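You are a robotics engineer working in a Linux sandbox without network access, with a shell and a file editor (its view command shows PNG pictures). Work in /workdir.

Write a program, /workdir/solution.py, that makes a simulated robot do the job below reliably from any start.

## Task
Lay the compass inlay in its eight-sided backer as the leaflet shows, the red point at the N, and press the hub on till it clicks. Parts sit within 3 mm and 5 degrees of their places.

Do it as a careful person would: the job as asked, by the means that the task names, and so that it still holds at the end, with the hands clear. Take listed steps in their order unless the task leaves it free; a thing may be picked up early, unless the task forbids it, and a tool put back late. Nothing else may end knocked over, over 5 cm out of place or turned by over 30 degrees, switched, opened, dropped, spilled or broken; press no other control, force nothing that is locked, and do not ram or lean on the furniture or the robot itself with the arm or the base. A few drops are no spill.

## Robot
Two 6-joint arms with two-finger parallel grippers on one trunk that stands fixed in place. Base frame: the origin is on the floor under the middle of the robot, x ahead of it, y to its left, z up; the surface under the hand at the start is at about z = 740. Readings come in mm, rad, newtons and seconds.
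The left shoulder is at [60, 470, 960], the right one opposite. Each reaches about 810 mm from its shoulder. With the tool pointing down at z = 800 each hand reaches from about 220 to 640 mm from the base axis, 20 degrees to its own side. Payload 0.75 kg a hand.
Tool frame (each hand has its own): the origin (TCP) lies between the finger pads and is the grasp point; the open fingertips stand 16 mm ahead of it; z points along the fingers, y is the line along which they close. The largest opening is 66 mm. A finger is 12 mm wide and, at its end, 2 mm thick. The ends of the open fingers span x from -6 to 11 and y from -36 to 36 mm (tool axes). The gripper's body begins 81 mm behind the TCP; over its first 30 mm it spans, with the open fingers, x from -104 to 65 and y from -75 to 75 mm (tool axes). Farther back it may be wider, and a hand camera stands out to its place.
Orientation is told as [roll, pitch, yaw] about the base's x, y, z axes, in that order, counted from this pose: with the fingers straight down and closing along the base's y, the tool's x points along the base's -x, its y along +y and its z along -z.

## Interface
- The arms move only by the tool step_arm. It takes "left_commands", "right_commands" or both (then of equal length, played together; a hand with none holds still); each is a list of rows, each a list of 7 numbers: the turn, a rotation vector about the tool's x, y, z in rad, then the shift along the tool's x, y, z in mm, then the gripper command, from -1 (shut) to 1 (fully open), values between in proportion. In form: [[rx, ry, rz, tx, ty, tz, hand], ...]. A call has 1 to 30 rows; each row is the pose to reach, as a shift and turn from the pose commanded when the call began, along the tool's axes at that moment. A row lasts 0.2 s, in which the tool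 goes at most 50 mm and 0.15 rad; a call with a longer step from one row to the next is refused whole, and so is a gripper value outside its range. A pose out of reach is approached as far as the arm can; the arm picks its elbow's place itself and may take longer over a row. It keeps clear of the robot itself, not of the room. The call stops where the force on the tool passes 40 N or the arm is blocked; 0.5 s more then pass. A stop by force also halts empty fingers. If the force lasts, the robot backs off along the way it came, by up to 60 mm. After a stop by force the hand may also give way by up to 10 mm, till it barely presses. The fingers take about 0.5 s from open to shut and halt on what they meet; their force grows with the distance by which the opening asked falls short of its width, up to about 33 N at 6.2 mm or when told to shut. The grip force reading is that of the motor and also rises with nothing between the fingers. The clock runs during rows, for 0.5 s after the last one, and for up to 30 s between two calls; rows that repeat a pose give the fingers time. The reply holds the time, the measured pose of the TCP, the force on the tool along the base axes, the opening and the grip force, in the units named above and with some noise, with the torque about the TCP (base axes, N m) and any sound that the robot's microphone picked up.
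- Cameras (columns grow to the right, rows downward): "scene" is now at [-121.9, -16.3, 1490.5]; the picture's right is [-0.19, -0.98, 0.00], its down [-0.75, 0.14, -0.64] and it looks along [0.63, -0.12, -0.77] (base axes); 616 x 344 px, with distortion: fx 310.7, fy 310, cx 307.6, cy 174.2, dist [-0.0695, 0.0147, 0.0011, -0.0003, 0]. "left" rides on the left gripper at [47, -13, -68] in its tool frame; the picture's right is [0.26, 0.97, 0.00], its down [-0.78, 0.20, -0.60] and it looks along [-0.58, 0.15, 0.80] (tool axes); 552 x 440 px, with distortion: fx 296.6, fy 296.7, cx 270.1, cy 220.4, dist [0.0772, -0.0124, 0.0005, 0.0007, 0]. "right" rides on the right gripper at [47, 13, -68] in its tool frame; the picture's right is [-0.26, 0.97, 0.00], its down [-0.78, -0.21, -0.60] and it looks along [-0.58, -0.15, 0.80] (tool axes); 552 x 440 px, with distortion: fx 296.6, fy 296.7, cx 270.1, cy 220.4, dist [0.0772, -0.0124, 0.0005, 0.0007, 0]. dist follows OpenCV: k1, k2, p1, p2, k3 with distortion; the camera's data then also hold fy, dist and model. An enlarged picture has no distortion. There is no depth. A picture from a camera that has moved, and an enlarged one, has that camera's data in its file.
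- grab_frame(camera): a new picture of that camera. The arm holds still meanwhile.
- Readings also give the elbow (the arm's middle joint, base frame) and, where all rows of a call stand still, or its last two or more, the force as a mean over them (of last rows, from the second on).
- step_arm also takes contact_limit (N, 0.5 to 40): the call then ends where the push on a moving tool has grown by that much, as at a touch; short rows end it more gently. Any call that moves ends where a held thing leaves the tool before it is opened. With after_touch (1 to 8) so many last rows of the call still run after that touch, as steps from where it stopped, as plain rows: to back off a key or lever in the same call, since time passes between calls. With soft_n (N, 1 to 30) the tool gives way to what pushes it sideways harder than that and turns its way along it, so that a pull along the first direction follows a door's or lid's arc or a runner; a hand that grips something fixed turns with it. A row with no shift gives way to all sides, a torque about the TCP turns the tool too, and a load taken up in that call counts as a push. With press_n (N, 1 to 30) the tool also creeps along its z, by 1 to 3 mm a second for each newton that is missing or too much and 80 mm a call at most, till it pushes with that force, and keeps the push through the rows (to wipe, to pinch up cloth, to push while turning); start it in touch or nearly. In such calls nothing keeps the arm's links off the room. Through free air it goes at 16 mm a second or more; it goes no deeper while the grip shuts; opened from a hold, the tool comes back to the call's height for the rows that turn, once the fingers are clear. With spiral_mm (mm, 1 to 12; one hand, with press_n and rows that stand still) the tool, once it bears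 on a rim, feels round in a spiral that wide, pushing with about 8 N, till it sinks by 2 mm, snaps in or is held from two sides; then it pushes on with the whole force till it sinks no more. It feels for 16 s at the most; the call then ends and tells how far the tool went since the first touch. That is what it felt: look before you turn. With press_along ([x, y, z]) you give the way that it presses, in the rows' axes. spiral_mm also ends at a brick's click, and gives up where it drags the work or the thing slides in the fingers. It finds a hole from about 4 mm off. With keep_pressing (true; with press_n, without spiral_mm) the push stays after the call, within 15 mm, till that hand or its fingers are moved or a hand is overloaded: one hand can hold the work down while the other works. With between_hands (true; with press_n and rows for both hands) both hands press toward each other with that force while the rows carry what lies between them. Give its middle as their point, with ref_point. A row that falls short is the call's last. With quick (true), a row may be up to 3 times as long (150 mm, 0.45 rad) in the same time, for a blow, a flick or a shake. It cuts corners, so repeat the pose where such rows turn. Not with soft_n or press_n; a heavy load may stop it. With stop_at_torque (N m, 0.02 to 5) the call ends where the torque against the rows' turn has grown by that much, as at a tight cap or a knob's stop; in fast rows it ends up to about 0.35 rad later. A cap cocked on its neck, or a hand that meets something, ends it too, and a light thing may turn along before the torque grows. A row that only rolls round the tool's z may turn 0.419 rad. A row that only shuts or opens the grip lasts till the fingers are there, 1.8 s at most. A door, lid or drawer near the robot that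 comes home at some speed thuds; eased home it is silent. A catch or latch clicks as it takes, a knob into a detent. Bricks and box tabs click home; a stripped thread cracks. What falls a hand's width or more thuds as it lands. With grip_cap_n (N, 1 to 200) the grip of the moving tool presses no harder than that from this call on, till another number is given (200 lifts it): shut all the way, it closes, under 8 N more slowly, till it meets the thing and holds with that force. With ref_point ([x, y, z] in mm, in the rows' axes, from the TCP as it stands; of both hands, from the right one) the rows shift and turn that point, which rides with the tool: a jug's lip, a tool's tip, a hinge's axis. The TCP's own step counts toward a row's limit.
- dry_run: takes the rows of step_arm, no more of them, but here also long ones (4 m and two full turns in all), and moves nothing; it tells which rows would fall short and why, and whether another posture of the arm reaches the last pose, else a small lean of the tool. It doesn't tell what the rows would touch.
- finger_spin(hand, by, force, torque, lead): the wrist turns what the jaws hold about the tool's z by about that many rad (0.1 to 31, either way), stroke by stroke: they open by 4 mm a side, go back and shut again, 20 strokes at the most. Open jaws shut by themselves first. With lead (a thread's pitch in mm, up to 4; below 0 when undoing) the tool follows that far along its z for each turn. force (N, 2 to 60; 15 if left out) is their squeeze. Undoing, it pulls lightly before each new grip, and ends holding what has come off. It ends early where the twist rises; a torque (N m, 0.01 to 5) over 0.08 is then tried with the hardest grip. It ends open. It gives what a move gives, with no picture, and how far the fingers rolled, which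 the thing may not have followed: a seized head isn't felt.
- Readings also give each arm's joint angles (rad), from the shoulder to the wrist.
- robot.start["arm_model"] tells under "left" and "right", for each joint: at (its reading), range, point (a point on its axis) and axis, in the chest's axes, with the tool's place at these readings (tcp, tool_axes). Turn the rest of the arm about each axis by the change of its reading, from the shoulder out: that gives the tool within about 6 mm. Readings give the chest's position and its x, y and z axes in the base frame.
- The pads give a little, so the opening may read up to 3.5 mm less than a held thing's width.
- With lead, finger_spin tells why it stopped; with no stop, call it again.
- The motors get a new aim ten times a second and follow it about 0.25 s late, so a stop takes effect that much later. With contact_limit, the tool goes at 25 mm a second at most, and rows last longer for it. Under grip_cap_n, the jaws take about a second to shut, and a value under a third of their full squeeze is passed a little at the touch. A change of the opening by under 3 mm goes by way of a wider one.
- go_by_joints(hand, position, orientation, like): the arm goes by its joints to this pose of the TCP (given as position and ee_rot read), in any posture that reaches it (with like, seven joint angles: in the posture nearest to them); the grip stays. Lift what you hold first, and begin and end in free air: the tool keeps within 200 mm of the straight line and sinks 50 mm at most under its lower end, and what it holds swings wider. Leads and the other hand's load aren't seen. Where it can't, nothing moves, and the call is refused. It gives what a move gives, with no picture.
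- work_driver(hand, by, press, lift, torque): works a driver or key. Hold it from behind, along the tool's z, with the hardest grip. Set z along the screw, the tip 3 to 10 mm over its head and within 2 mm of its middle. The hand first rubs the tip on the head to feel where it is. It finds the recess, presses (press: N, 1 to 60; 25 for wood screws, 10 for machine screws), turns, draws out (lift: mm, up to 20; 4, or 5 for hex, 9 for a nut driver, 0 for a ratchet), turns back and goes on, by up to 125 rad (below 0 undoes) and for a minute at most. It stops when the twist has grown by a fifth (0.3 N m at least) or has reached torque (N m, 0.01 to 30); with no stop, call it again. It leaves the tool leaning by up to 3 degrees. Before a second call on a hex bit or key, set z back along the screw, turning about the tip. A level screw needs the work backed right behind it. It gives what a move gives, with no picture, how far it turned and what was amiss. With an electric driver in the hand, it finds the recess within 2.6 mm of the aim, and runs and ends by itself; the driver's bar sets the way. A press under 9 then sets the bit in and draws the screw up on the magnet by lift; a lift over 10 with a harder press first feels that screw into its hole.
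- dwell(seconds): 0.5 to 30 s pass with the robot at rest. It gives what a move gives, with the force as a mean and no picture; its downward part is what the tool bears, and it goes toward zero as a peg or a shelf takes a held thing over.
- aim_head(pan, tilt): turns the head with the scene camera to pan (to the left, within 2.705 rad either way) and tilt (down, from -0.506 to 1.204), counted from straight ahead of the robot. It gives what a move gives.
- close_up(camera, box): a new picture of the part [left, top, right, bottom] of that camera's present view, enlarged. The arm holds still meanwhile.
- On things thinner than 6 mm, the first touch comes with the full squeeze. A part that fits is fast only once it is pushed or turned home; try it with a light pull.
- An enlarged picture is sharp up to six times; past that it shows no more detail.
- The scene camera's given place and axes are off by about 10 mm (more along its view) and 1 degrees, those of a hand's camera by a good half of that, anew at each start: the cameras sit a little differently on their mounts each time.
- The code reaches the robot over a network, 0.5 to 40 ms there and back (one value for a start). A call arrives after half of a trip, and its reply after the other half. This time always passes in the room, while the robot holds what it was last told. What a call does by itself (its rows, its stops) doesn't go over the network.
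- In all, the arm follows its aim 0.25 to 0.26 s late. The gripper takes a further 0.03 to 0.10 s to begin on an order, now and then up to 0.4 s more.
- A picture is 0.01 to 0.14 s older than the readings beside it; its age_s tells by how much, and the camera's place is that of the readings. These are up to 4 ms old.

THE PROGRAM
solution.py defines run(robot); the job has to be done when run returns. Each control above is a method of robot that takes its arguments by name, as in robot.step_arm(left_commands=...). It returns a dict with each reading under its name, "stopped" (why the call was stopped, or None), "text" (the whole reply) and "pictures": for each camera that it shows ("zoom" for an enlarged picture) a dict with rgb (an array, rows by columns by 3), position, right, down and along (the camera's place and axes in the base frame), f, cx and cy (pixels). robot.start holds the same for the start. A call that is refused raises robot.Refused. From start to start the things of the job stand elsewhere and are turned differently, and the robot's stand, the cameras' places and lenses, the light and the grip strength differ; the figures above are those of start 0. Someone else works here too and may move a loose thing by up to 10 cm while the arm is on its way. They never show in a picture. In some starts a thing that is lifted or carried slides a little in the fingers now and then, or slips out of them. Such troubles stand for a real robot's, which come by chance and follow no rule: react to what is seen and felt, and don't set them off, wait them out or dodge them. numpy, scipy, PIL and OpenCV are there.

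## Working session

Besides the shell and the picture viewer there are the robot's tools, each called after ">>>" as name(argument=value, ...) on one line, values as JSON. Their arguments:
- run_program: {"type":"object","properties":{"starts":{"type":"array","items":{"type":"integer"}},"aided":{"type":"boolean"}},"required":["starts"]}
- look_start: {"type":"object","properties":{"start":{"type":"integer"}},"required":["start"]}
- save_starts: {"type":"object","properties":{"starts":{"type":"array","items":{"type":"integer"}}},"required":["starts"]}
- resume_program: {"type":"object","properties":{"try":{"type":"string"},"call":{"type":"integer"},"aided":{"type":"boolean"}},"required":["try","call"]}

Start 0 reads:
t: 0.0
left_position: [367.2, 198.6, 1006.2]
left_ee_rot: [0.011, 0.009, -0.002]
left_wrist_force: [-0.3, -0.7, 0.2]
left_ft_torque: [0.0, 0.01, 0.0]
left_width: 66.0
left_grip_force: 0.1
left_joint angles: [0.724, 0.19, 0.0, 1.506, -0.002, 1.459, 0.723]
left_elbow: [144.9, 394.2, 1244.0]
right_position: [368.2, -196.0, 1008.0]
right_ee_rot: [-0.012, 0.011, 0.003]
right_wrist_force: [-0.6, -0.1, -0.2]
right_ft_torque: [0.0, -0.01, -0.05]
right_width: 65.7
right_grip_force: 0.1
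right_joint angles: [0.728, 0.199, 0.0, 1.487, -0.002, 1.471, 0.723]
right_elbow: [147.5, -393.6, 1238.9]
chest position: [-0.3, -0.0, 959.8]
chest axes: [[1.0, 0.0, 0.0], [0.0, 1.0, 0.0], [0.0, 0.0, 1.0]]
head pan, tilt: [-0.188, 0.874]
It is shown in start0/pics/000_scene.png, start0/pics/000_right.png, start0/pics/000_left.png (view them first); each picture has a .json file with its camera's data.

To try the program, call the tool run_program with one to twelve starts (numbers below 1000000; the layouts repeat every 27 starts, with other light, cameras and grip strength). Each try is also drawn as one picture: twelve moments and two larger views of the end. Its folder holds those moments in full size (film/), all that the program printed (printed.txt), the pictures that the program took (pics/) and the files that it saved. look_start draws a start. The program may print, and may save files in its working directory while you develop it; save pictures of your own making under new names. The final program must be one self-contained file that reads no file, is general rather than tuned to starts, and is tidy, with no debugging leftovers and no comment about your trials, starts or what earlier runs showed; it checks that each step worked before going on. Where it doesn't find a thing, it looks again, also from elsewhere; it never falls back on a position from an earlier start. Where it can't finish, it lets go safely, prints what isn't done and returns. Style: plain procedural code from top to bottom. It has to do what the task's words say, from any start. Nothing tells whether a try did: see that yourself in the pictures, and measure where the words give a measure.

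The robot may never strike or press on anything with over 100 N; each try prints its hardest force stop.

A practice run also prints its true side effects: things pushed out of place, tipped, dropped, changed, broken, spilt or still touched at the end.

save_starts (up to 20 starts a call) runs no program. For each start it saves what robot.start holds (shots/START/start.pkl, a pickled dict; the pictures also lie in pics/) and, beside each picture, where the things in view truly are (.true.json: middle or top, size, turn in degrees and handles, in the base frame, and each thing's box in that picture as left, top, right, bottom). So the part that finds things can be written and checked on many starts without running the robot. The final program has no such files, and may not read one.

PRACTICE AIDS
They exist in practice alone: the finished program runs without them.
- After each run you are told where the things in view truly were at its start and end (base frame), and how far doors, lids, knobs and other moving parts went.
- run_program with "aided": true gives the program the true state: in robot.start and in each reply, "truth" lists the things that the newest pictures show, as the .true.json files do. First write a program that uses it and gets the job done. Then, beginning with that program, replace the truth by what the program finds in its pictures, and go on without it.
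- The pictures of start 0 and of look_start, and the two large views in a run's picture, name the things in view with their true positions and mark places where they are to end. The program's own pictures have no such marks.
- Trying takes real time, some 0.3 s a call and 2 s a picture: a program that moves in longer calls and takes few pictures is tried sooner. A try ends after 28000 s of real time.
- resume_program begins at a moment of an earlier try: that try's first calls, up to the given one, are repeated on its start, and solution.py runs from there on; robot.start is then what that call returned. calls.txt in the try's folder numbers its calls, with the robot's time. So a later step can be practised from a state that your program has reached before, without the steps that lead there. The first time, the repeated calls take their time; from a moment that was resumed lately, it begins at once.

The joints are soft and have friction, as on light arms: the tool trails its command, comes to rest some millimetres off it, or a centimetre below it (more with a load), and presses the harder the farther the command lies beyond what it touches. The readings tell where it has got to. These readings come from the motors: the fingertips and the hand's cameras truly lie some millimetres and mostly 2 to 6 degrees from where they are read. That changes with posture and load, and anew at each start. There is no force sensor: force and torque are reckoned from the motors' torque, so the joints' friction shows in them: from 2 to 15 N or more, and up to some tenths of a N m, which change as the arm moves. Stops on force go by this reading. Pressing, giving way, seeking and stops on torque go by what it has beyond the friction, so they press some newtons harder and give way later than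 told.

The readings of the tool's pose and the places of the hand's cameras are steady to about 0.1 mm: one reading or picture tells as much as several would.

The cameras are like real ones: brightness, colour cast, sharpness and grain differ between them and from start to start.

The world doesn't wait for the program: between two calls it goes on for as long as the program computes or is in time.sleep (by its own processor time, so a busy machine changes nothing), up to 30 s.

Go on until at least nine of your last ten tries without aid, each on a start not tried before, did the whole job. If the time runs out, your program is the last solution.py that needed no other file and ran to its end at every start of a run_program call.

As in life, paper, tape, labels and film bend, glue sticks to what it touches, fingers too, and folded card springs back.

```bash
cd /workdir; ls -laR . | head -50; cat start0/pics/*.json; nproc; free -g; python3 -c "import cv2, scipy, numpy; print(cv2.__version__, scipy.__version__, numpy.__version__)"
```

```text
.:
total 16
drwxr-xr-x  4 agent agent 4096 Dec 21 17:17 .
drwxr-xr-x 22 root  root  4096 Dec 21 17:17 ..
drwxr-xr-x  2 agent agent 4096 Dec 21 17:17 pics
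drwxr-xr-x  3 agent agent 4096 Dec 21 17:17 start0

./pics:
total 8
drwxr-xr-x 2 agent agent 4096 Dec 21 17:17 .
drwxr-xr-x 4 agent agent 4096 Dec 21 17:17 ..

./start0:
total 12
drwxr-xr-x 3 agent agent 4096 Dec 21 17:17 .
drwxr-xr-x 4 agent agent 4096 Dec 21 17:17 ..
drwxr-xr-x 2 agent agent 4096 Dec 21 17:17 pics

./start0/pics:
total 928
drwxr-xr-x 2 agent agent   4096 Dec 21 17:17 .
drwxr-xr-x 3 agent agent   4096 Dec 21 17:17 ..
-rw-r--r-- 1 agent agent    274 Jan  1  1970 000_left.json
-rw-r--r-- 1 agent agent 299388 Jan  1  1970 000_left.png
-rw-r--r-- 1 agent agent    277 Jan  1  1970 000_right.json
-rw-r--r-- 1 agent agent 316997 Jan  1  1970 000_right.png
-rw-r--r-- 1 agent agent    277 Jan  1  1970 000_scene.json
-rw-r--r-- 1 agent agent 304895 Jan  1  1970 000_scene.png
{"position": [320.6, 185.3, 1072.9], "right": [-0.2527, 0.9674, 0.0136], "down": [0.7821, 0.1959, 0.5916], "along": [0.5697, 0.1601, -0.8061], "f": 296.6, "cx": 270.1, "cy": 220.4, "fy": 296.7, "dist": [0.0772, -0.0124, 0.0005, 0.0007, 0], "model": "radial", "age_s": 0.022}{"position": [321.9, -182.1, 1076.4], "right": [0.2533, 0.9673, -0.0138], "down": [0.7832, -0.1968, 0.5897], "along": [0.5677, -0.1601, -0.8074], "f": 296.6, "cx": 270.1, "cy": 220.4, "fy": 296.7, "dist": [0.0772, -0.0124, 0.0005, 0.0007, 0], "model": "radial", "age_s": 0.047}{"position": [-121.9, -16.3, 1490.5], "right": [-0.1875, -0.9823, 0.0], "down": [-0.7533, 0.1438, -0.6418], "along": [0.6304, -0.1203, -0.7669], "f": 310.7, "cx": 307.6, "cy": 174.2, "fy": 310.0, "dist": [-0.0695, 0.0147, 0.0011, -0.0003, 0], "model": "radial", "age_s": 0.052}2
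               total        used        free      shared  buff/cache   available
Mem:               3           0           3           0           0           3
Swap:              0           0           0
4.12.0 1.16.1 2.3.5
```

View /workdir/start0/pics/000_scene.png

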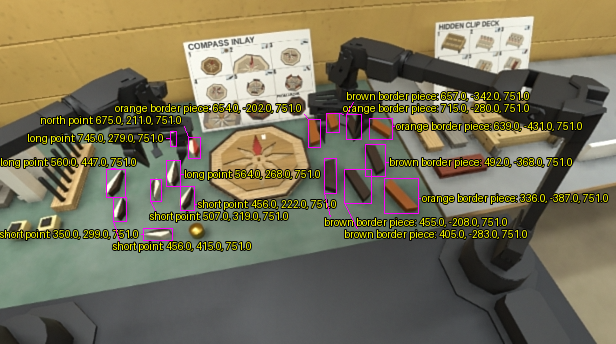

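View /workdir/start0/pics/000_right.png

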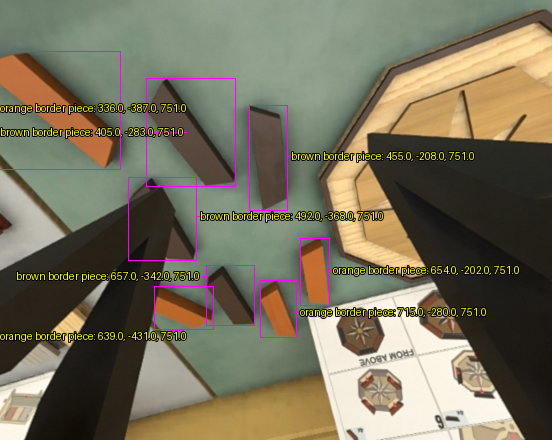

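View /workdir/start0/pics/000_left.png

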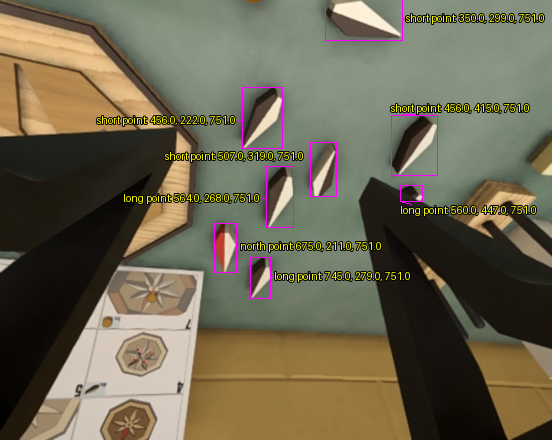

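>>> save_starts(starts=[0,1,2,3,4,5,6,7,8,9,10,11,12,13,14,15,16,17,18,19])

```text
shots/0: start.pkl, pics/000_scene.true.json, pics/000_right.true.json, pics/000_left.true.json
shots/1: start.pkl, pics/000_scene.true.json, pics/000_right.true.json, pics/000_left.true.json
shots/2: start.pkl, pics/000_scene.true.json, pics/000_right.true.json, pics/000_left.true.json
shots/3: start.pkl, pics/000_scene.true.json, pics/000_right.true.json, pics/000_left.true.json
shots/4: start.pkl, pics/000_scene.true.json, pics/000_right.true.json, pics/000_left.true.json
shots/5: start.pkl, pics/000_scene.true.json, pics/000_right.true.json, pics/000_left.true.json
shots/6: start.pkl, pics/000_scene.true.json, pics/000_right.true.json, pics/000_left.true.json
shots/7: start.pkl, pics/000_scene.true.json, pics/000_right.true.json, pics/000_left.true.json
shots/8: start.pkl, pics/000_scene.true.json, pics/000_right.true.json, pics/000_left.true.json
shots/9: start.pkl, pics/000_scene.true.json, pics/000_right.true.json, pics/000_left.true.json
shots/10: start.pkl, pics/000_scene.true.json, pics/000_right.true.json, pics/000_left.true.json
shots/11: start.pkl, pics/000_scene.true.json, pics/000_right.true.json, pics/000_left.true.json
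shots/12: start.pkl, pics/000_scene.true.json, pics/000_right.true.json, pics/000_left.true.json
shots/13: start.pkl, pics/000_scene.true.json, pics/000_right.true.json, pics/000_left.true.json
shots/14: start.pkl, pics/000_scene.true.json, pics/000_right.true.json, pics/000_left.true.json
shots/15: start.pkl, pics/000_scene.true.json, pics/000_right.true.json, pics/000_left.true.json
shots/16: start.pkl, pics/000_scene.true.json, pics/000_right.true.json, pics/000_left.true.json
shots/17: start.pkl, pics/000_scene.true.json, pics/000_right.true.json, pics/000_left.true.json
shots/18: start.pkl, pics/000_scene.true.json, pics/000_right.true.json, pics/000_left.true.json
shots/19: start.pkl, pics/000_scene.true.json, pics/000_right.true.json, pics/000_left.true.json
```

>>> look_start(start=1)

```text
t: 0.0
left_position: [328.1, 130.9, 1042.1]
left_ee_rot: [0.014, 0.01, -0.004]
left_wrist_force: [1.3, -0.1, 0.6]
left_ft_torque: [0.03, 0.02, -0.01]
left_width: 66.1
left_grip_force: 0.0
left_joint angles: [0.902, 0.265, 0.0, 1.279, 0.0, 1.614, 0.899]
left_elbow: [142.9, 365.8, 1233.2]
right_position: [331.6, -119.0, 1006.4]
right_ee_rot: [-0.014, 0.01, 0.005]
right_wrist_force: [-1.3, -0.1, 0.1]
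right_ft_torque: [0.0, 0.0, 0.01]
right_width: 66.3
right_grip_force: 0.0
right_joint angles: [0.911, 0.309, 0.0, 1.333, 0.0, 1.517, 0.906]
right_elbow: [151.3, -354.5, 1227.5]
chest position: [0.0, 0.0, 960.0]
chest axes: [[1.0, 0.0004, 0.0], [-0.0004, 1.0, 0.0], [0.0, 0.0, 1.0]]
head pan, tilt: [-0.171, 0.836]
pictures: runs/002_start1/pics/000_scene.png, runs/002_start1/pics/000_right.png, runs/002_start1/pics/000_left.png
```

```bash
cd /workdir; ls shots/0/pics; cat shots/0/pics/000_scene.true.json; echo; python3 -c "
import pickle
d=pickle.load(open('shots/0/start.pkl','rb'))
for k,v in d.items():
    if k=='pictures':
        for c,p in v.items(): print(c,{a:(b.shape if a=='rgb' else b) for a,b in p.items()})
    else: print(k,':',v)
"
```

```text
000_left.json
000_left.png
000_left.true.json
000_right.json
000_right.png
000_right.true.json
000_scene.json
000_scene.png
000_scene.true.json
{"time_s": 0.0, "things": [{"name": "north point", "centre": [675.0, 211.0, 751.0], "size": [33.0, 92.0, 22.0], "yaw": -83.0, "tilt": 0, "foot_top_z": [740.0, 762.0], "box": [188, 137, 200, 158]}, {"name": "long point", "centre": [564.0, 268.0, 751.0], "size": [33.0, 92.0, 22.0], "yaw": -93.0, "tilt": 0, "foot_top_z": [740.0, 762.0], "box": [166, 160, 180, 186]}, {"name": "long point", "centre": [745.0, 279.0, 751.0], "size": [33.0, 92.0, 22.0], "yaw": -95.0, "tilt": 0, "foot_top_z": [740.0, 762.0], "box": [170, 131, 176, 146]}, {"name": "long point", "centre": [560.0, 447.0, 751.0], "size": [33.0, 92.0, 22.0], "yaw": -107.0, "tilt": 0, "foot_top_z": [740.0, 762.0], "box": [106, 169, 125, 197]}, {"name": "short point", "centre": [456.0, 222.0, 751.0], "size": [26.0, 68.0, 22.0], "yaw": -113.0, "tilt": 0, "foot_top_z": [740.0, 762.0], "box": [180, 186, 194, 210]}, {"name": "short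 point", "centre": [507.0, 319.0, 751.0], "size": [26.0, 68.0, 22.0], "yaw": 92.0, "tilt": 0, "foot_top_z": [740.0, 762.0], "box": [150, 179, 161, 201]}, {"name": "short point", "centre": [350.0, 299.0, 751.0], "size": [26.0, 68.0, 22.0], "yaw": -4.0, "tilt": 0, "foot_top_z": [740.0, 762.0], "box": [143, 228, 172, 240]}, {"name": "short point", "centre": [456.0, 415.0, 751.0], "size": [26.0, 68.0, 22.0], "yaw": -94.0, "tilt": 0, "foot_top_z": [740.0, 762.0], "box": [113, 197, 126, 221]}, {"name": "brown border piece", "centre": [455.0, -208.0, 751.0], "size": [123.0, 32.0, 22.0], "yaw": 167.0, "tilt": 0, "foot_top_z": [740.0, 762.0], "box": [324, 158, 336, 193]}, {"name": "orange border piece", "centre": [715.0, -280.0, 751.0], "size": [123.0, 32.0, 22.0], "yaw": -2.0, "tilt": 0, "foot_top_z": [740.0, 762.0], "box": [326, 113, 339, 132]}, {"name": "brown border piece", "centre": [492.0, -368.0, 751.0], "size": [123.0, 32.0, 22.0], "yaw": -1.0, "tilt": 0, "foot_top_z": [740.0, 762.0], "box": [365, 144, 385, 176]}, {"name": "orange border piece", "centre": [639.0, -431.0, 751.0], "size": [123.0, 32.0, 22.0], "yaw": 31.0, "tilt": 0, "foot_top_z": [740.0, 762.0], "box": [369, 118, 392, 139]}, {"name": "brown border piece", "centre": [405.0, -283.0, 751.0], "size": [123.0, 32.0, 22.0], "yaw": 11.0, "tilt": 0, "foot_top_z": [740.0, 762.0], "box": [344, 169, 371, 203]}, {"name": "orange border piece", "centre": [654.0, -202.0, 751.0], "size": [123.0, 32.0, 22.0], "yaw": -8.0, "tilt": 0, "foot_top_z": [740.0, 762.0], "box": [308, 119, 320, 147]}, {"name": "brown border piece", "centre": [657.0, -342.0, 751.0], "size": [123.0, 32.0, 22.0], "yaw": 3.0, "tilt": 0, "foot_top_z": [740.0, 762.0], "box": [346, 114, 361, 139]}, {"name": "orange border piece", "centre": [336.0, -387.0, 751.0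], "size": [123.0, 32.0, 22.0], "yaw": -161.0, "tilt": 0, "foot_top_z": [740.0, 762.0], "box": [384, 178, 418, 213]}]}
stopped : None
text : t: 0.0
left_position: [367.2, 198.6, 1006.2]
left_ee_rot: [0.011, 0.009, -0.002]
left_wrist_force: [-0.3, -0.7, 0.2]
left_ft_torque: [0.0, 0.01, 0.0]
left_width: 66.0
left_grip_force: 0.1
left_joint angles: [0.724, 0.19, 0.0, 1.506, -0.002, 1.459, 0.723]
left_elbow: [144.9, 394.2, 1244.0]
right_position: [368.2, -196.0, 1008.0]
right_ee_rot: [-0.012, 0.011, 0.003]
right_wrist_force: [-0.6, -0.1, -0.2]
right_ft_torque: [0.0, -0.01, -0.05]
right_width: 65.7
right_grip_force: 0.1
right_joint angles: [0.728, 0.199, 0.0, 1.487, -0.002, 1.471, 0.723]
right_elbow: [147.5, -393.6, 1238.9]
chest position: [-0.3, -0.0, 959.8]
chest axes: [[1.0, 0.0, 0.0], [0.0, 1.0, 0.0], [0.0, 0.0, 1.0]]
head pan, tilt: [-0.188, 0.874]
t : 0.0
left_position : [367.2, 198.6, 1006.2]
left_ee_rot : [0.011, 0.009, -0.002]
left_wrist_force : [-0.3, -0.7, 0.2]
left_ft_torque : [0.0, 0.01, 0.0]
left_width : 66.0
left_grip_force : 0.1
left_joint angles : [0.724, 0.19, 0.0, 1.506, -0.002, 1.459, 0.723]
left_elbow : [144.9, 394.2, 1244.0]
right_position : [368.2, -196.0, 1008.0]
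right_ee_rot : [-0.012, 0.011, 0.003]
right_wrist_force : [-0.6, -0.1, -0.2]
right_ft_torque : [0.0, -0.01, -0.05]
right_width : 65.7
right_grip_force : 0.1
right_joint angles : [0.728, 0.199, 0.0, 1.487, -0.002, 1.471, 0.723]
right_elbow : [147.5, -393.6, 1238.9]
chest position : [-0.3, -0.0, 959.8]
chest axes : [[1.0, 0.0, 0.0], [0.0, 1.0, 0.0], [0.0, 0.0, 1.0]]
head pan, tilt : [-0.188, 0.874]
scene {'position': array([-121.9,  -16.3, 1490.5]), 'right': array([-0.1875, -0.9823,  0.    ]), 'down': array([-0.7533,  0.1438, -0.6418]), 'along': array([ 0.6304, -0.1203, -0.7669]), 'f': 310.7, 'cx': 307.6, 'cy': 174.2, 'fy': 310.0, 'dist': array([-0.0695,  0.0147,  0.0011, -0.0003,  0.    ]), 'model': 'radial', 'age_s': 0.052, 'rgb': (344, 616, 3)}
right {'position': array([ 321.9, -182.1, 1076.4]), 'right': array([ 0.2533,  0.9673, -0.0138]), 'down': array([ 0.7832, -0.1968,  0.5897]), 'along': array([ 0.5677, -0.1601, -0.8074]), 'f': 296.6, 'cx': 270.1, 'cy': 220.4, 'fy': 296.7, 'dist': array([ 0.0772, -0.0124,  0.0005,  0.0007,  0.    ]), 'model': 'radial', 'age_s': 0.047, 'rgb': (440, 552, 3)}
left {'position': array([ 320.6,  185.3, 1072.9]), 'right': array([-0.2527,  0.9674,  0.0136]), 'down': array([0.7821, 0.1959, 0.5916]), 'along': array([ 0.5697,  0.1601, -0.8061]), 'f': 296.6, 'cx': 270.1, 'cy': 220.4, 'fy': 296.7, 'dist': array([ 0.0772, -0.0124,  0.0005,  0.0007,  0.    ]), 'model': 'radial', 'age_s': 0.022, 'rgb': (440, 552, 3)}
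arm_model : {'left': {'at': [0.72484, 0.18954, 0.0, 1.50639, -0.00209, 1.45997, 0.72187], 'range': [[-3.05433, 3.05433], [-1.81514, 1.22173], [0.0, 0.0], [0.03491, 3.10669], [-3.05433, 3.05433], [-1.8326, 2.19911], [-3.05433, 3.05433]], 'point': [[60.0, 470.0, -48.0], [60.0, 470.0, 0.0], [60.0, 470.0, 0.0], [146.1, 393.8, 283.4], [294.6, 262.2, 258.5], [368.9, 196.4, 246.0], [367.9, 197.6, 141.3]], 'axis': [[0.0, 0.0, -1.0], [0.663, 0.7486, 0.0], [0.0, 0.0, 0.0], [0.663, 0.7486, 0.0], [-0.7427, 0.6579, 0.1247], [0.6632, 0.7484, 0.0022], [0.0091, -0.011, 0.9999]], 'slides': [False, False, False, False, False, False, False], 'tcp': [367.1, 198.6, 46.3], 'tool_axes': [[-1.0, 0.0024, 0.0084], [0.0025, 0.9999, 0.011], [-0.0083, 0.011, -0.9999]]}, 'right': {'at': [0.72728, 0.19897, 0.0, 1.48754, -0.00122, 1.47114, 0.72292], 'range': [[-3.05433, 3.05433], [-1.81514, 1.22173], [0.0, 0.0], [0.03491, 3.10669], [-3.05433, 3.05433], [-1.8326, 2.19911], [-3.05433, 3.05433]], 'point': [[60.0, -470.0, -48.0], [60.0, -470.0, 0.0], [60.0, -470.0, 0.0], [147.9, -391.8, 282.3], [296.3, -259.7, 259.2], [370.5, -193.7, 247.7], [369.3, -194.9, 142.9]], 'axis': [[0.0, 0.0, 1.0], [-0.6648, 0.747, 0.0], [0.0, 0.0, 0.0], [-0.6648, 0.747, 0.0], [0.742, 0.6604, -0.1155], [-0.6649, 0.7469, -0.0012], [-0.0112, -0.0115, -0.9999]], 'slides': [False, False, False, False, False, False, False], 'tcp': [368.3, -196.0, 47.9], 'tool_axes': [[-0.9999, -0.0036, 0.0105], [-0.0037, 0.9999, -0.0115], [-0.0104, -0.0115, -0.9999]]}}
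```

View /workdir/runs/002_start1/pics/000_scene.png

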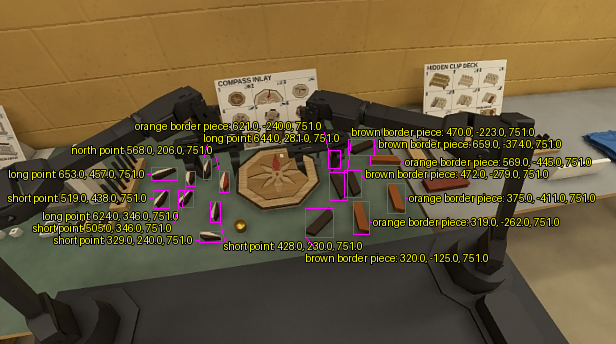

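```bash
cd /workdir; python3 -c "
import json,glob,pickle
for s in range(20):
    d=pickle.load(open(f'shots/{s}/start.pkl','rb'))
    T={}
    for c in ['scene','left','right']:
        for t in json.load(open(f'shots/{s}/pics/000_{c}.true.json'))['things']:
            T[(t['name'],tuple(t['centre']))]=t
    print(s,len(T),d['left_position'],d['right_position'],d['head pan, tilt'],d['chest position'], set(k[0] for k in T)-{'north point','long point','short point','brown border piece','orange border piece'})
    print('   ',' '.join('%s(%d,%d,%d|%d)'%(k[0][0],*k[1],t['yaw']) for k,t in T.items()))
"
python3 -c "
import cv2,numpy as np
ims=[cv2.imread(f'shots/{s}/pics/000_scene.png') for s in range(20)]
print([i.shape for i in ims])
for k in range(2):
  I=ims[k*9:k*9+9]
  cv2.imwrite(f'pics/m{k}.png',np.vstack([np.hstack(I[r*3:r*3+3]) for r in range(3)]))
"
```

```text
0 16 [367.2, 198.6, 1006.2] [368.2, -196.0, 1008.0] [-0.188, 0.874] [-0.3, -0.0, 959.8] set()
    n(675,211,751|-83) l(564,268,751|-93) l(745,279,751|-95) l(560,447,751|-107) s(456,222,751|-113) s(507,319,751|92) s(350,299,751|-4) s(456,415,751|-94) b(455,-208,751|167) o(715,-280,751|-2) b(492,-368,751|-1) o(639,-431,751|31) b(405,-283,751|11) o(654,-202,751|-8) b(657,-342,751|3) o(336,-387,751|-161)
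1 16 [328.1, 130.9, 1042.1] [331.6, -119.0, 1006.4] [-0.171, 0.836] [0.0, 0.0, 960.0] set()
    n(568,206,751|-93) l(644,281,751|-95) l(624,346,751|-87) l(653,457,751|-161) s(428,230,751|-94) s(505,346,751|-121) s(329,240,751|163) s(519,438,751|-112) b(470,-223,751|7) o(621,-240,751|-2) b(320,-125,751|-52) o(375,-411,751|174) b(472,-279,751|1) o(319,-262,751|176) b(659,-374,751|-71) o(569,-445,751|77)
2 16 [316.4, 158.5, 1075.3] [265.5, -112.7, 1071.8] [0.208, 0.922] [0.0, -0.1, 960.1] set()
    n(625,220,751|-78) l(585,282,751|-92) l(724,310,751|-63) l(530,404,751|-94) s(506,190,751|-86) s(414,294,751|174) s(486,282,751|-111) s(330,317,751|-59) b(316,-49,751|-86) o(669,-275,751|5) b(508,-269,751|-5) o(546,-449,751|93) b(289,-219,751|112) o(614,-191,751|2) b(706,-388,751|-97) o(325,-343,751|-31)
3 16 [334.8, 110.6, 1050.8] [378.6, -174.4, 1003.4] [0.04, 0.855] [-0.1, -0.0, 960.0] set()
    n(624,158,751|-84) l(654,224,751|-95) l(561,291,751|87) l(551,428,751|121) s(503,171,751|-90) s(399,142,751|-88) s(387,278,751|119) s(460,332,751|14) b(560,-249,751|179) o(743,-300,751|-4) b(322,-268,751|141) o(649,-457,751|6) b(677,-533,751|-158) o(550,-315,751|179) b(720,-361,751|5) o(429,-437,751|5)
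4 16 [360.8, 210.2, 989.3] [341.1, -86.4, 981.3] [-0.077, 0.799] [-0.0, 0.1, 960.1] set()
    n(646,211,751|-99) l(645,294,751|-93) l(759,369,751|-92) l(580,469,751|28) s(495,218,751|-85) s(517,273,751|-80) s(478,339,751|-71) s(373,439,751|-34) b(451,-223,751|165) o(629,-265,751|2) b(471,-297,751|3) o(579,-448,751|124) b(301,-374,751|-37) o(639,-206,751|-4) b(706,-340,751|5) o(301,-89,751|-68)
5 16 [265.2, 114.6, 1078.2] [324.0, -139.7, 1055.1] [-0.18, 0.984] [-0.1, -0.1, 960.0] set()
    n(577,169,751|-84) l(668,238,751|-113) l(599,371,751|58) l(750,358,751|171) s(422,141,751|-95) s(414,218,751|-86) s(438,295,751|-79) s(400,368,751|61) b(468,-257,751|10) o(689,-351,751|14) b(472,-395,751|1) o(647,-532,751|-174) b(416,-324,751|-6) o(741,-250,751|-3) b(640,-445,751|-26) o(499,-478,751|-2)
6 16 [312.2, 166.2, 1053.0] [329.6, -125.2, 997.3] [0.077, 1.007] [0.0, -0.0, 960.0] set()
    n(666,197,751|-91) l(671,253,751|-89) l(705,368,751|-155) l(631,519,751|-88) s(503,209,751|-119) s(462,286,751|-78) s(597,333,751|-86) s(415,450,751|156) b(318,-71,751|-20) o(633,-285,751|171) b(466,-346,751|23) o(599,-449,751|100) b(384,-235,751|-154) o(650,-213,751|4) b(623,-343,751|0) o(429,-471,751|28)
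7 16 [261.1, 124.4, 1080.7] [329.2, -125.8, 999.8] [-0.164, 1.021] [0.1, -0.0, 960.0] set()
    n(640,200,751|-91) l(732,257,751|-85) l(705,351,751|-109) l(727,459,751|-136) s(428,214,751|-108) s(568,263,751|-113) s(517,348,751|-106) s(415,420,751|-86) b(321,-1,751|111) o(509,-282,751|-68) b(498,-486,751|-158) o(657,-455,751|58) b(323,-224,751|-114) o(705,-264,751|-162) b(634,-333,751|-3) o(522,-404,751|-10)
8 16 [374.5, 185.0, 1019.8] [275.9, -84.3, 1046.0] [0.042, 0.812] [-0.0, -0.0, 960.0] set()
    n(592,273,751|-90) l(637,330,751|-100) l(668,432,751|-80) l(592,542,751|-97) s(442,263,751|-85) s(346,280,751|114) s(493,377,751|-175) s(338,476,751|176) b(322,-187,751|-83) o(657,-220,751|4) b(473,-304,751|2) o(725,-375,751|21) b(426,-204,751|125) o(654,-157,751|2) b(642,-299,751|6) o(526,-405,751|44)
9 16 [261.1, 124.7, 1076.8] [328.3, -129.0, 992.8] [0.162, 1.066] [0.1, 0.0, 960.0] set()
    n(613,211,751|-75) l(737,249,751|-96) l(740,355,751|-110) l(488,478,751|66) s(474,214,751|112) s(501,287,751|-85) s(566,386,751|-77) s(464,352,751|45) b(306,94,751|77) o(632,-272,751|-6) b(514,-276,751|77) o(727,-402,751|-4) b(387,-343,751|-6) o(638,-206,751|-9) b(636,-337,751|-7) o(497,-432,751|-4)
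10 16 [323.1, 142.4, 1013.7] [330.1, -124.4, 1051.3] [0.19, 1.049] [0.0, 0.1, 960.1] set()
    n(624,265,751|-87) l(629,330,751|-93) l(624,395,751|-87) l(625,545,751|111) s(469,249,751|119) s(498,325,751|-88) s(493,385,751|-92) s(519,482,751|-163) b(503,-239,751|127) o(632,-229,751|-1) b(675,-434,751|-160) o(632,-361,751|-1) b(367,-257,751|164) o(492,-341,751|-4) b(632,-295,751|1) o(417,-402,751|11)
11 16 [312.0, 166.0, 1044.8] [327.6, -130.7, 1045.9] [0.161, 1.056] [0.1, 0.1, 959.9] set()
    n(604,205,751|-104) l(624,284,751|-91) l(742,403,751|129) l(558,449,751|102) s(496,224,751|-79) s(498,275,751|-88) s(615,361,751|-122) s(459,389,751|157) b(318,48,751|123) o(674,-274,751|-11) b(320,-228,751|150) o(615,-469,751|22) b(469,-277,751|141) o(667,-207,751|176) b(668,-354,751|-3) o(394,-397,751|4)
12 16 [392.4, 213.6, 997.9] [347.4, -57.6, 976.6] [-0.216, 0.993] [0.0, 0.1, 959.9] set()
    n(609,265,751|-88) l(731,345,751|-74) l(637,391,751|163) l(744,528,751|-136) s(453,292,751|74) s(547,330,751|-93) s(414,363,751|-121) s(629,491,751|175) b(518,-178,751|2) o(390,-307,751|59) b(564,-297,751|-1) o(755,-399,751|173) b(538,-230,751|1) o(693,-195,751|-140) b(719,-332,751|-174) o(351,-72,751|98)
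13 16 [271.6, 98.4, 1068.4] [314.9, -159.6, 1045.8] [-0.311, 0.88] [-0.1, 0.1, 960.0] set()
    n(622,96,751|-90) l(687,189,751|-76) l(630,291,751|91) l(665,404,751|97) s(482,108,751|-78) s(571,204,751|-69) s(456,189,751|30) s(407,332,751|104) b(460,-316,751|6) o(619,-369,751|-2) b(320,-417,751|-21) o(681,-556,751|57) b(466,-378,751|-6) o(603,-299,751|10) b(511,-484,751|11) o(295,-291,751|-68)
14 16 [270.0, 103.1, 1070.0] [317.5, -154.9, 1037.4] [0.187, 1.051] [-0.0, -0.1, 959.9] set()
    n(577,207,751|-90) l(721,246,751|-83) l(709,362,751|-106) l(626,498,751|-124) s(410,230,751|156) s(545,256,751|-84) s(585,350,751|41) s(406,421,751|56) b(321,17,751|79) o(662,-280,751|176) b(361,-346,751|3) o(751,-421,751|5) b(398,-235,751|22) o(649,-218,751|7) b(584,-343,751|-7) o(554,-417,751|-13)
15 16 [300.8, 186.4, 1080.1] [278.2, -75.1, 1037.0] [0.209, 0.93] [-0.0, 0.0, 959.9] set()
    n(633,211,751|-114) l(650,286,751|-97) l(662,347,751|-85) l(609,509,751|-97) s(426,222,751|103) s(422,278,751|-85) s(437,351,751|-69) s(482,442,751|65) b(301,-23,751|-109) o(562,-277,751|10) b(399,-424,751|133) o(625,-415,751|-13) b(441,-288,751|-66) o(572,-201,751|7) b(648,-339,751|3) o(299,-169,751|-105)
16 16 [318.7, 152.7, 1026.0] [329.3, -124.9, 1007.0] [-0.218, 0.791] [0.0, -0.0, 960.1] set()
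    n(670,210,751|67) l(639,275,751|-90) l(598,360,751|-50) l(738,422,751|-4) s(540,227,751|-94) s(433,225,751|-99) s(376,307,751|-96) s(441,427,751|101) b(460,-218,751|6) o(665,-301,751|167) b(531,-322,751|99) o(625,-409,751|100) b(320,39,751|-121) o(610,-215,751|0) b(424,-472,751|12) o(358,-366,751|-122)
17 16 [384.7, 160.3, 953.4] [323.9, -140.2, 1020.1] [-0.141, 0.757] [0.0, -0.1, 960.1] set()
    n(653,196,751|-92) l(707,277,751|-98) l(686,335,751|-94) l(505,473,751|-124) s(485,227,751|115) s(573,251,751|90) s(415,245,751|2) s(410,375,751|70) b(314,-13,751|-92) o(553,-202,751|-179) b(527,-344,751|-6) o(577,-422,751|168) b(345,-163,751|100) o(485,-273,751|169) b(705,-334,751|105) o(398,-456,751|-110)
18 16 [328.8, 127.7, 1000.8] [320.7, -147.8, 1066.1] [0.042, 0.716] [0.1, -0.0, 960.3] set()
    n(671,214,751|-111) l(616,277,751|-90) l(641,365,751|123) l(599,487,751|-162) s(481,209,751|-72) s(351,223,751|-133) s(358,315,751|87) s(485,427,751|-128) b(491,-205,751|-6) o(710,-295,751|179) b(346,-121,751|101) o(788,-423,751|-167) b(473,-319,751|8) o(659,-204,751|-7) b(640,-382,751|-3) o(502,-416,751|137)
19 16 [369.9, 193.4, 1026.2] [313.4, -163.8, 1082.3] [-0.223, 0.867] [0.1, -0.0, 960.1] set()
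    n(640,213,751|-100) l(652,285,751|-82) l(588,361,751|-99) l(648,462,751|-13) s(518,207,751|-73) s(449,311,751|-57) s(338,347,751|-25) s(485,430,751|-180) b(331,-239,751|-103) o(652,-264,751|2) b(483,-340,751|7) o(662,-461,751|-5) b(450,-244,751|-128) o(623,-201,751|0) b(725,-376,751|157) o(439,-430,751|-5)
[(344, 616, 3), (344, 616, 3), (344, 616, 3), (344, 616, 3), (344, 616, 3), (344, 616, 3), (344, 616, 3), (344, 616, 3), (344, 616, 3), (344, 616, 3), (344, 616, 3), (344, 616, 3), (344, 616, 3), (344, 616, 3), (344, 616, 3), (344, 616, 3), (344, 616, 3), (344, 616, 3), (344, 616, 3), (344, 616, 3)]
```

View /workdir/pics/m0.png

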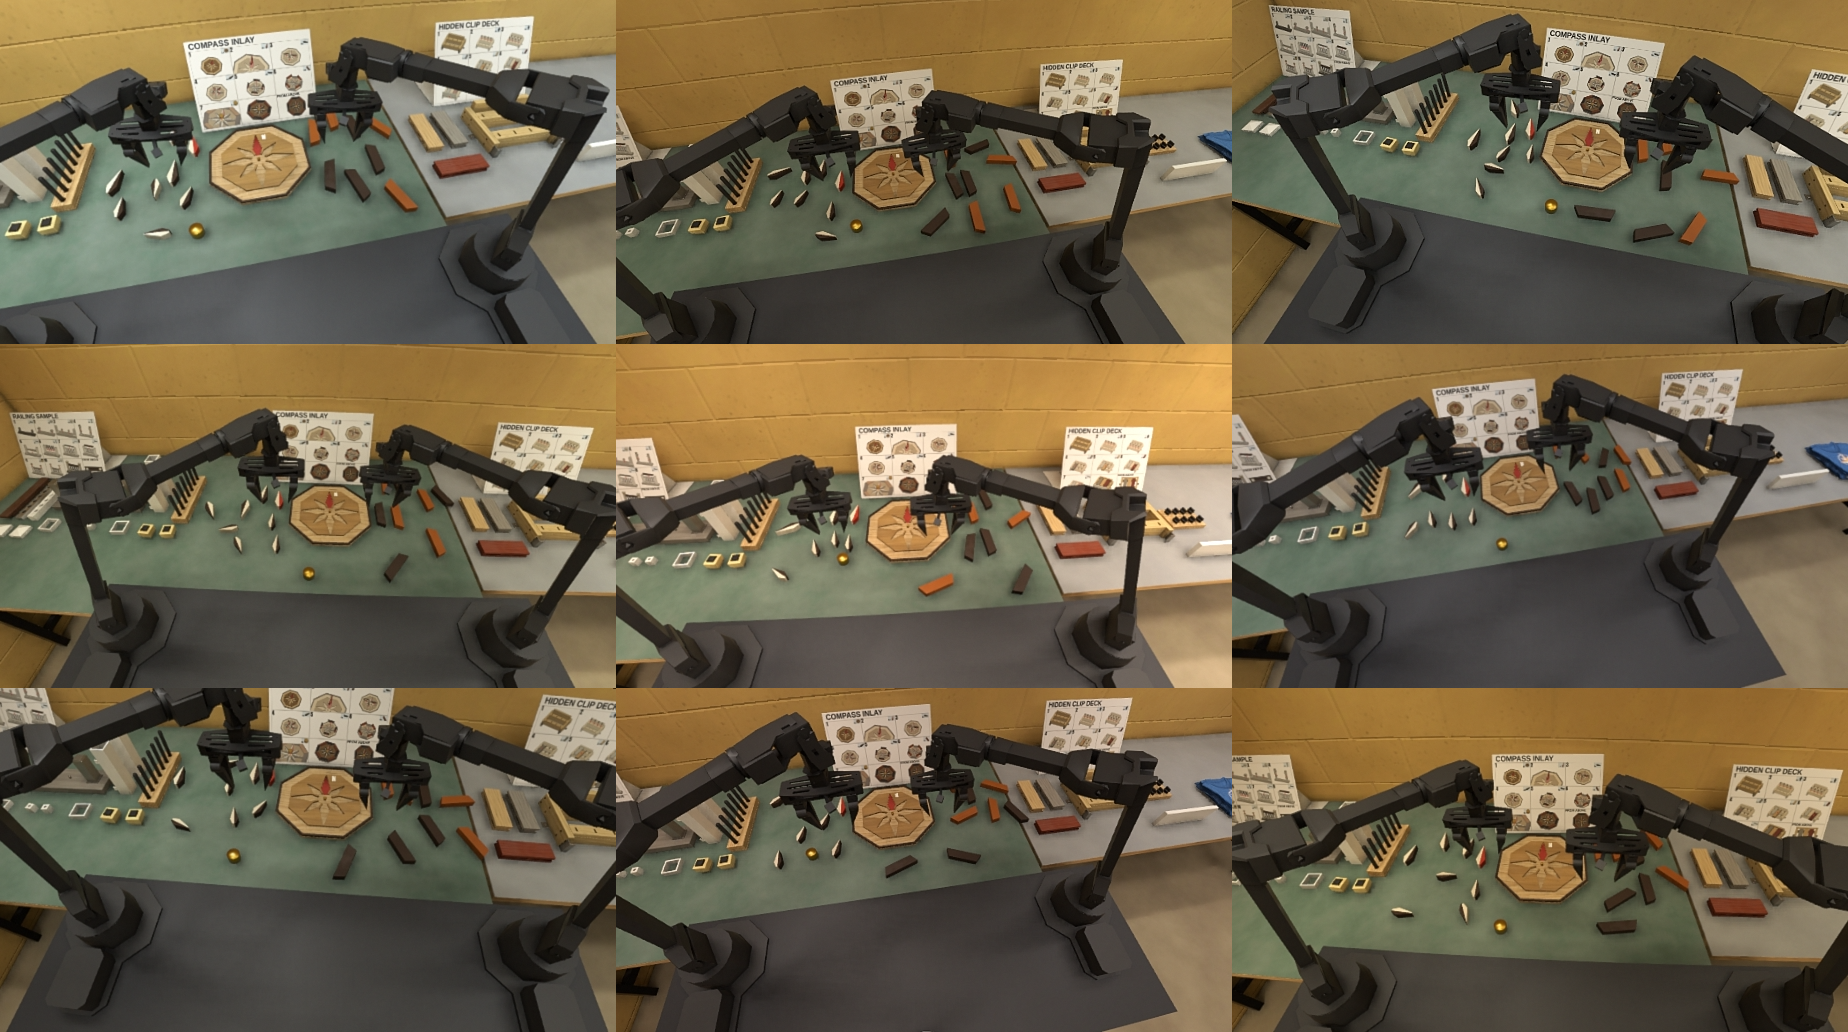

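```bash
cd /workdir; cat > solution.py <<'EOF'
import numpy as np, pickle, cv2, os
from scipy.spatial.transform import Rotation as Rot
R0=np.diag([-1.,1,-1])
def RR(r): return Rot.from_euler('xyz',r).as_matrix()@R0
def run(robot):
    s=robot.start
    print(os.getcwd(), [a for a in dir(robot) if not a.startswith('_')])
    print(s.get('truth'))
    rows={}
    for h,sg in (('left',1),('right',-1)):
        p=np.array(s[h+'_position']);R=RR(s[h+'_ee_rot'])
        d=R.T@(np.array([330,sg*420,1050])-p)
        rows[h+'_commands']=[[0,0,0,*(d*k/10),1] for k in range(1,11)]
    r=robot.step_arm(**rows)
    print(r['text'], list(r.keys()), list(r['pictures']))
    r=robot.aim_head(pan=0,tilt=0.8)
    print(r['text'], list(r['pictures']))
    r=robot.grab_frame(camera='scene')
    print(r['text'])
    p=r['pictures']['scene']
    def px(X):
        d=np.array(X)-p['position']
        return p['cx']+p['f']*d@p['right']/(d@p['along']),p['cy']+p['f']*d@p['down']/(d@p['along'])
    for X,w in (([780,0,860],70),([780,60,900],35),([780,-60,900],35),([780,60,800],35),([780,-60,800],35),([540,0,750],60),([540,0,750],30),([550,300,750],70),([550,-300,750],70),([350,150,750],50)):
        u,v=px(X)
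        r=robot.close_up(camera='scene',box=[int(u-w*1.2),int(v-w*.9),int(u+w*1.2),int(v+w*.9)])
        print(r['text'],{a:(b.shape if a=='rgb' else b) for a,b in r['pictures']['zoom'].items()})
EOF
```

```text
(no output)
```

>>> run_program(starts=[0], aided=true)

```text
start 0: the program ran to its end; ended at 4 s after 13 calls; force stops 0; side effects: none; picture: runs/003_start0/film.png
truly, at the start (base frame, mm): north point middle [675.0, 211.0, 751.0], turned -83.0 degrees; long point middle [564.0, 268.0, 751.0], turned -93.0 degrees; long point middle [745.0, 279.0, 751.0], turned -95.0 degrees; long point middle [560.0, 447.0, 751.0], turned -107.0 degrees; short point middle [456.0, 222.0, 751.0], turned -113.0 degrees; short point middle [507.0, 319.0, 751.0], turned 92.0 degrees; short point middle [350.0, 299.0, 751.0], turned -4.0 degrees; short point middle [456.0, 415.0, 751.0], turned -94.0 degrees; brown border piece middle [455.0, -208.0, 751.0], turned 167.0 degrees; orange border piece middle [715.0, -280.0, 751.0], turned -2.0 degrees; brown border piece middle [492.0, -368.0, 751.0], turned -1.0 degrees; orange border piece middle [639.0, -431.0, 751.0], turned 31.0 degrees; brown border piece middle [405.0, -283.0, 751.0], turned 11.0 degrees; orange border piece middle [654.0, -202.0, 751.0], turned -8.0 degrees; brown border piece middle [657.0, -342.0, 751.0], turned 3.0 degrees; orange border piece middle [336.0, -387.0, 751.0], turned -161.0 degrees
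truly, at the end (base frame, mm): north point middle [675.0, 211.0, 751.0], turned -83.0 degrees; long point middle [564.0, 268.0, 751.0], turned -93.0 degrees; long point middle [745.0, 279.0, 751.0], turned -95.0 degrees; long point middle [560.0, 447.0, 751.0], turned -107.0 degrees; short point middle [456.0, 222.0, 751.0], turned -113.0 degrees; short point middle [507.0, 319.0, 751.0], turned 92.0 degrees; short point middle [350.0, 299.0, 751.0], turned -4.0 degrees; short point middle [456.0, 415.0, 751.0], turned -94.0 degrees; brown border piece middle [455.0, -208.0, 751.0], turned 167.0 degrees; orange border piece middle [715.0, -280.0, 751.0], turned -2.0 degrees; brown border piece middle [492.0, -368.0, 751.0], turned -1.0 degrees; orange border piece middle [639.0, -431.0, 751.0], turned 31.0 degrees; brown border piece middle [405.0, -283.0, 751.0], turned 11.0 degrees; orange border piece middle [654.0, -202.0, 751.0], turned -8.0 degrees; brown border piece middle [657.0, -342.0, 751.0], turned 3.0 degrees; orange border piece middle [336.0, -387.0, 751.0], turned -161.0 degrees
e+00,  0.e+00]), 'down': array([-7.17e-01,  6.00e-04, -6.97e-01]), 'along': array([ 6.97e-01, -6.00e-04, -7.17e-01]), 'f': 1678.2, 'cx': 212.7, 'cy': 542.9, 'age_s': 0.038, 'rgb': (346, 616, 3)}
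5.44 times; it has an f, cx and cy of its own {'position': array([-1.1580e+02, -1.0000e-01,  1.4971e+03]), 'right': array([-9.e-04, -1.e+00,  0.e+00]), 'down': array([-7.17e-01,  6.00e-04, -6.97e-01]), 'along': array([ 6.97e-01, -6.00e-04, -7.17e-01]), 'f': 1689.7, 'cx': 404.5, 'cy': 412.8, 'age_s': 0.034, 'rgb': (346, 616, 3)}
5.44 times; it has an f, cx and cy of its own {'position': array([-1.1580e+02, -1.0000e-01,  1.4971e+03]), 'right': array([-9.e-04, -1.e+00,  0.e+00]), 'down': array([-7.17e-01,  6.00e-04, -6.97e-01]), 'along': array([ 6.97e-01, -6.00e-04, -7.17e-01]), 'f': 1689.7, 'cx': 223.3, 'cy': 412.8, 'age_s': 0.041, 'rgb': (346, 616, 3)}
3.18 times; it has an f, cx and cy of its own {'position': array([-1.1580e+02, -1.0000e-01,  1.4971e+03]), 'right': array([-9.e-04, -1.e+00,  0.e+00]), 'down': array([-7.17e-01,  6.00e-04, -6.97e-01]), 'along': array([ 6.97e-01, -6.00e-04, -7.17e-01]), 'f': 988.0, 'cx': 309.8, 'cy': 125.7, 'age_s': 0.038, 'rgb': (346, 616, 3)}
6.39 times; it has an f, cx and cy of its own {'position': array([-1.1580e+02, -1.0000e-01,  1.4971e+03]), 'right': array([-9.e-04, -1.e+00,  0.e+00]), 'down': array([-7.17e-01,  6.00e-04, -6.97e-01]), 'along': array([ 6.97e-01, -6.00e-04, -7.17e-01]), 'f': 1985.6, 'cx': 311.6, 'cy': 77.9, 'age_s': 0.034, 'rgb': (346, 616, 3)}
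2.68 times; it has an f, cx and cy of its own {'position': array([-1.1580e+02, -1.0000e-01,  1.4971e+03]), 'right': array([-9.e-04, -1.e+00,  0.e+00]), 'down': array([-7.17e-01,  6.00e-04, -6.97e-01]), 'along': array([ 6.97e-01, -6.00e-04, -7.17e-01]), 'f': 831.7, 'cx': 564.4, 'cy': 138.2, 'age_s': 0.041, 'rgb': (346, 616, 3)}
2.67 times; it has an f, cx and cy of its own {'position': array([-1.1580e+02, -1.0000e-01,  1.4971e+03]), 'right': array([-9.e-04, -1.e+00,  0.e+00]), 'down': array([-7.17e-01,  6.00e-04, -6.97e-01]), 'along': array([ 6.97e-01, -6.00e-04, -7.17e-01]), 'f': 831.1, 'cx': 54.5, 'cy': 138.1, 'age_s': 0.038, 'rgb': (346, 616, 3)}
3.77 times; it has an f, cx and cy of its own {'position': array([-1.1580e+02, -1.0000e-01,  1.4971e+03]), 'right': array([-9.e-04, -1.e+00,  0.e+00]), 'down': array([-7.17e-01,  6.00e-04, -6.97e-01]), 'along': array([ 6.97e-01, -6.00e-04, -7.17e-01]), 'f': 1170.1, 'cx': 517.1, 'cy': -82.5, 'age_s': 0.044, 'rgb': (346, 616, 3)}
```

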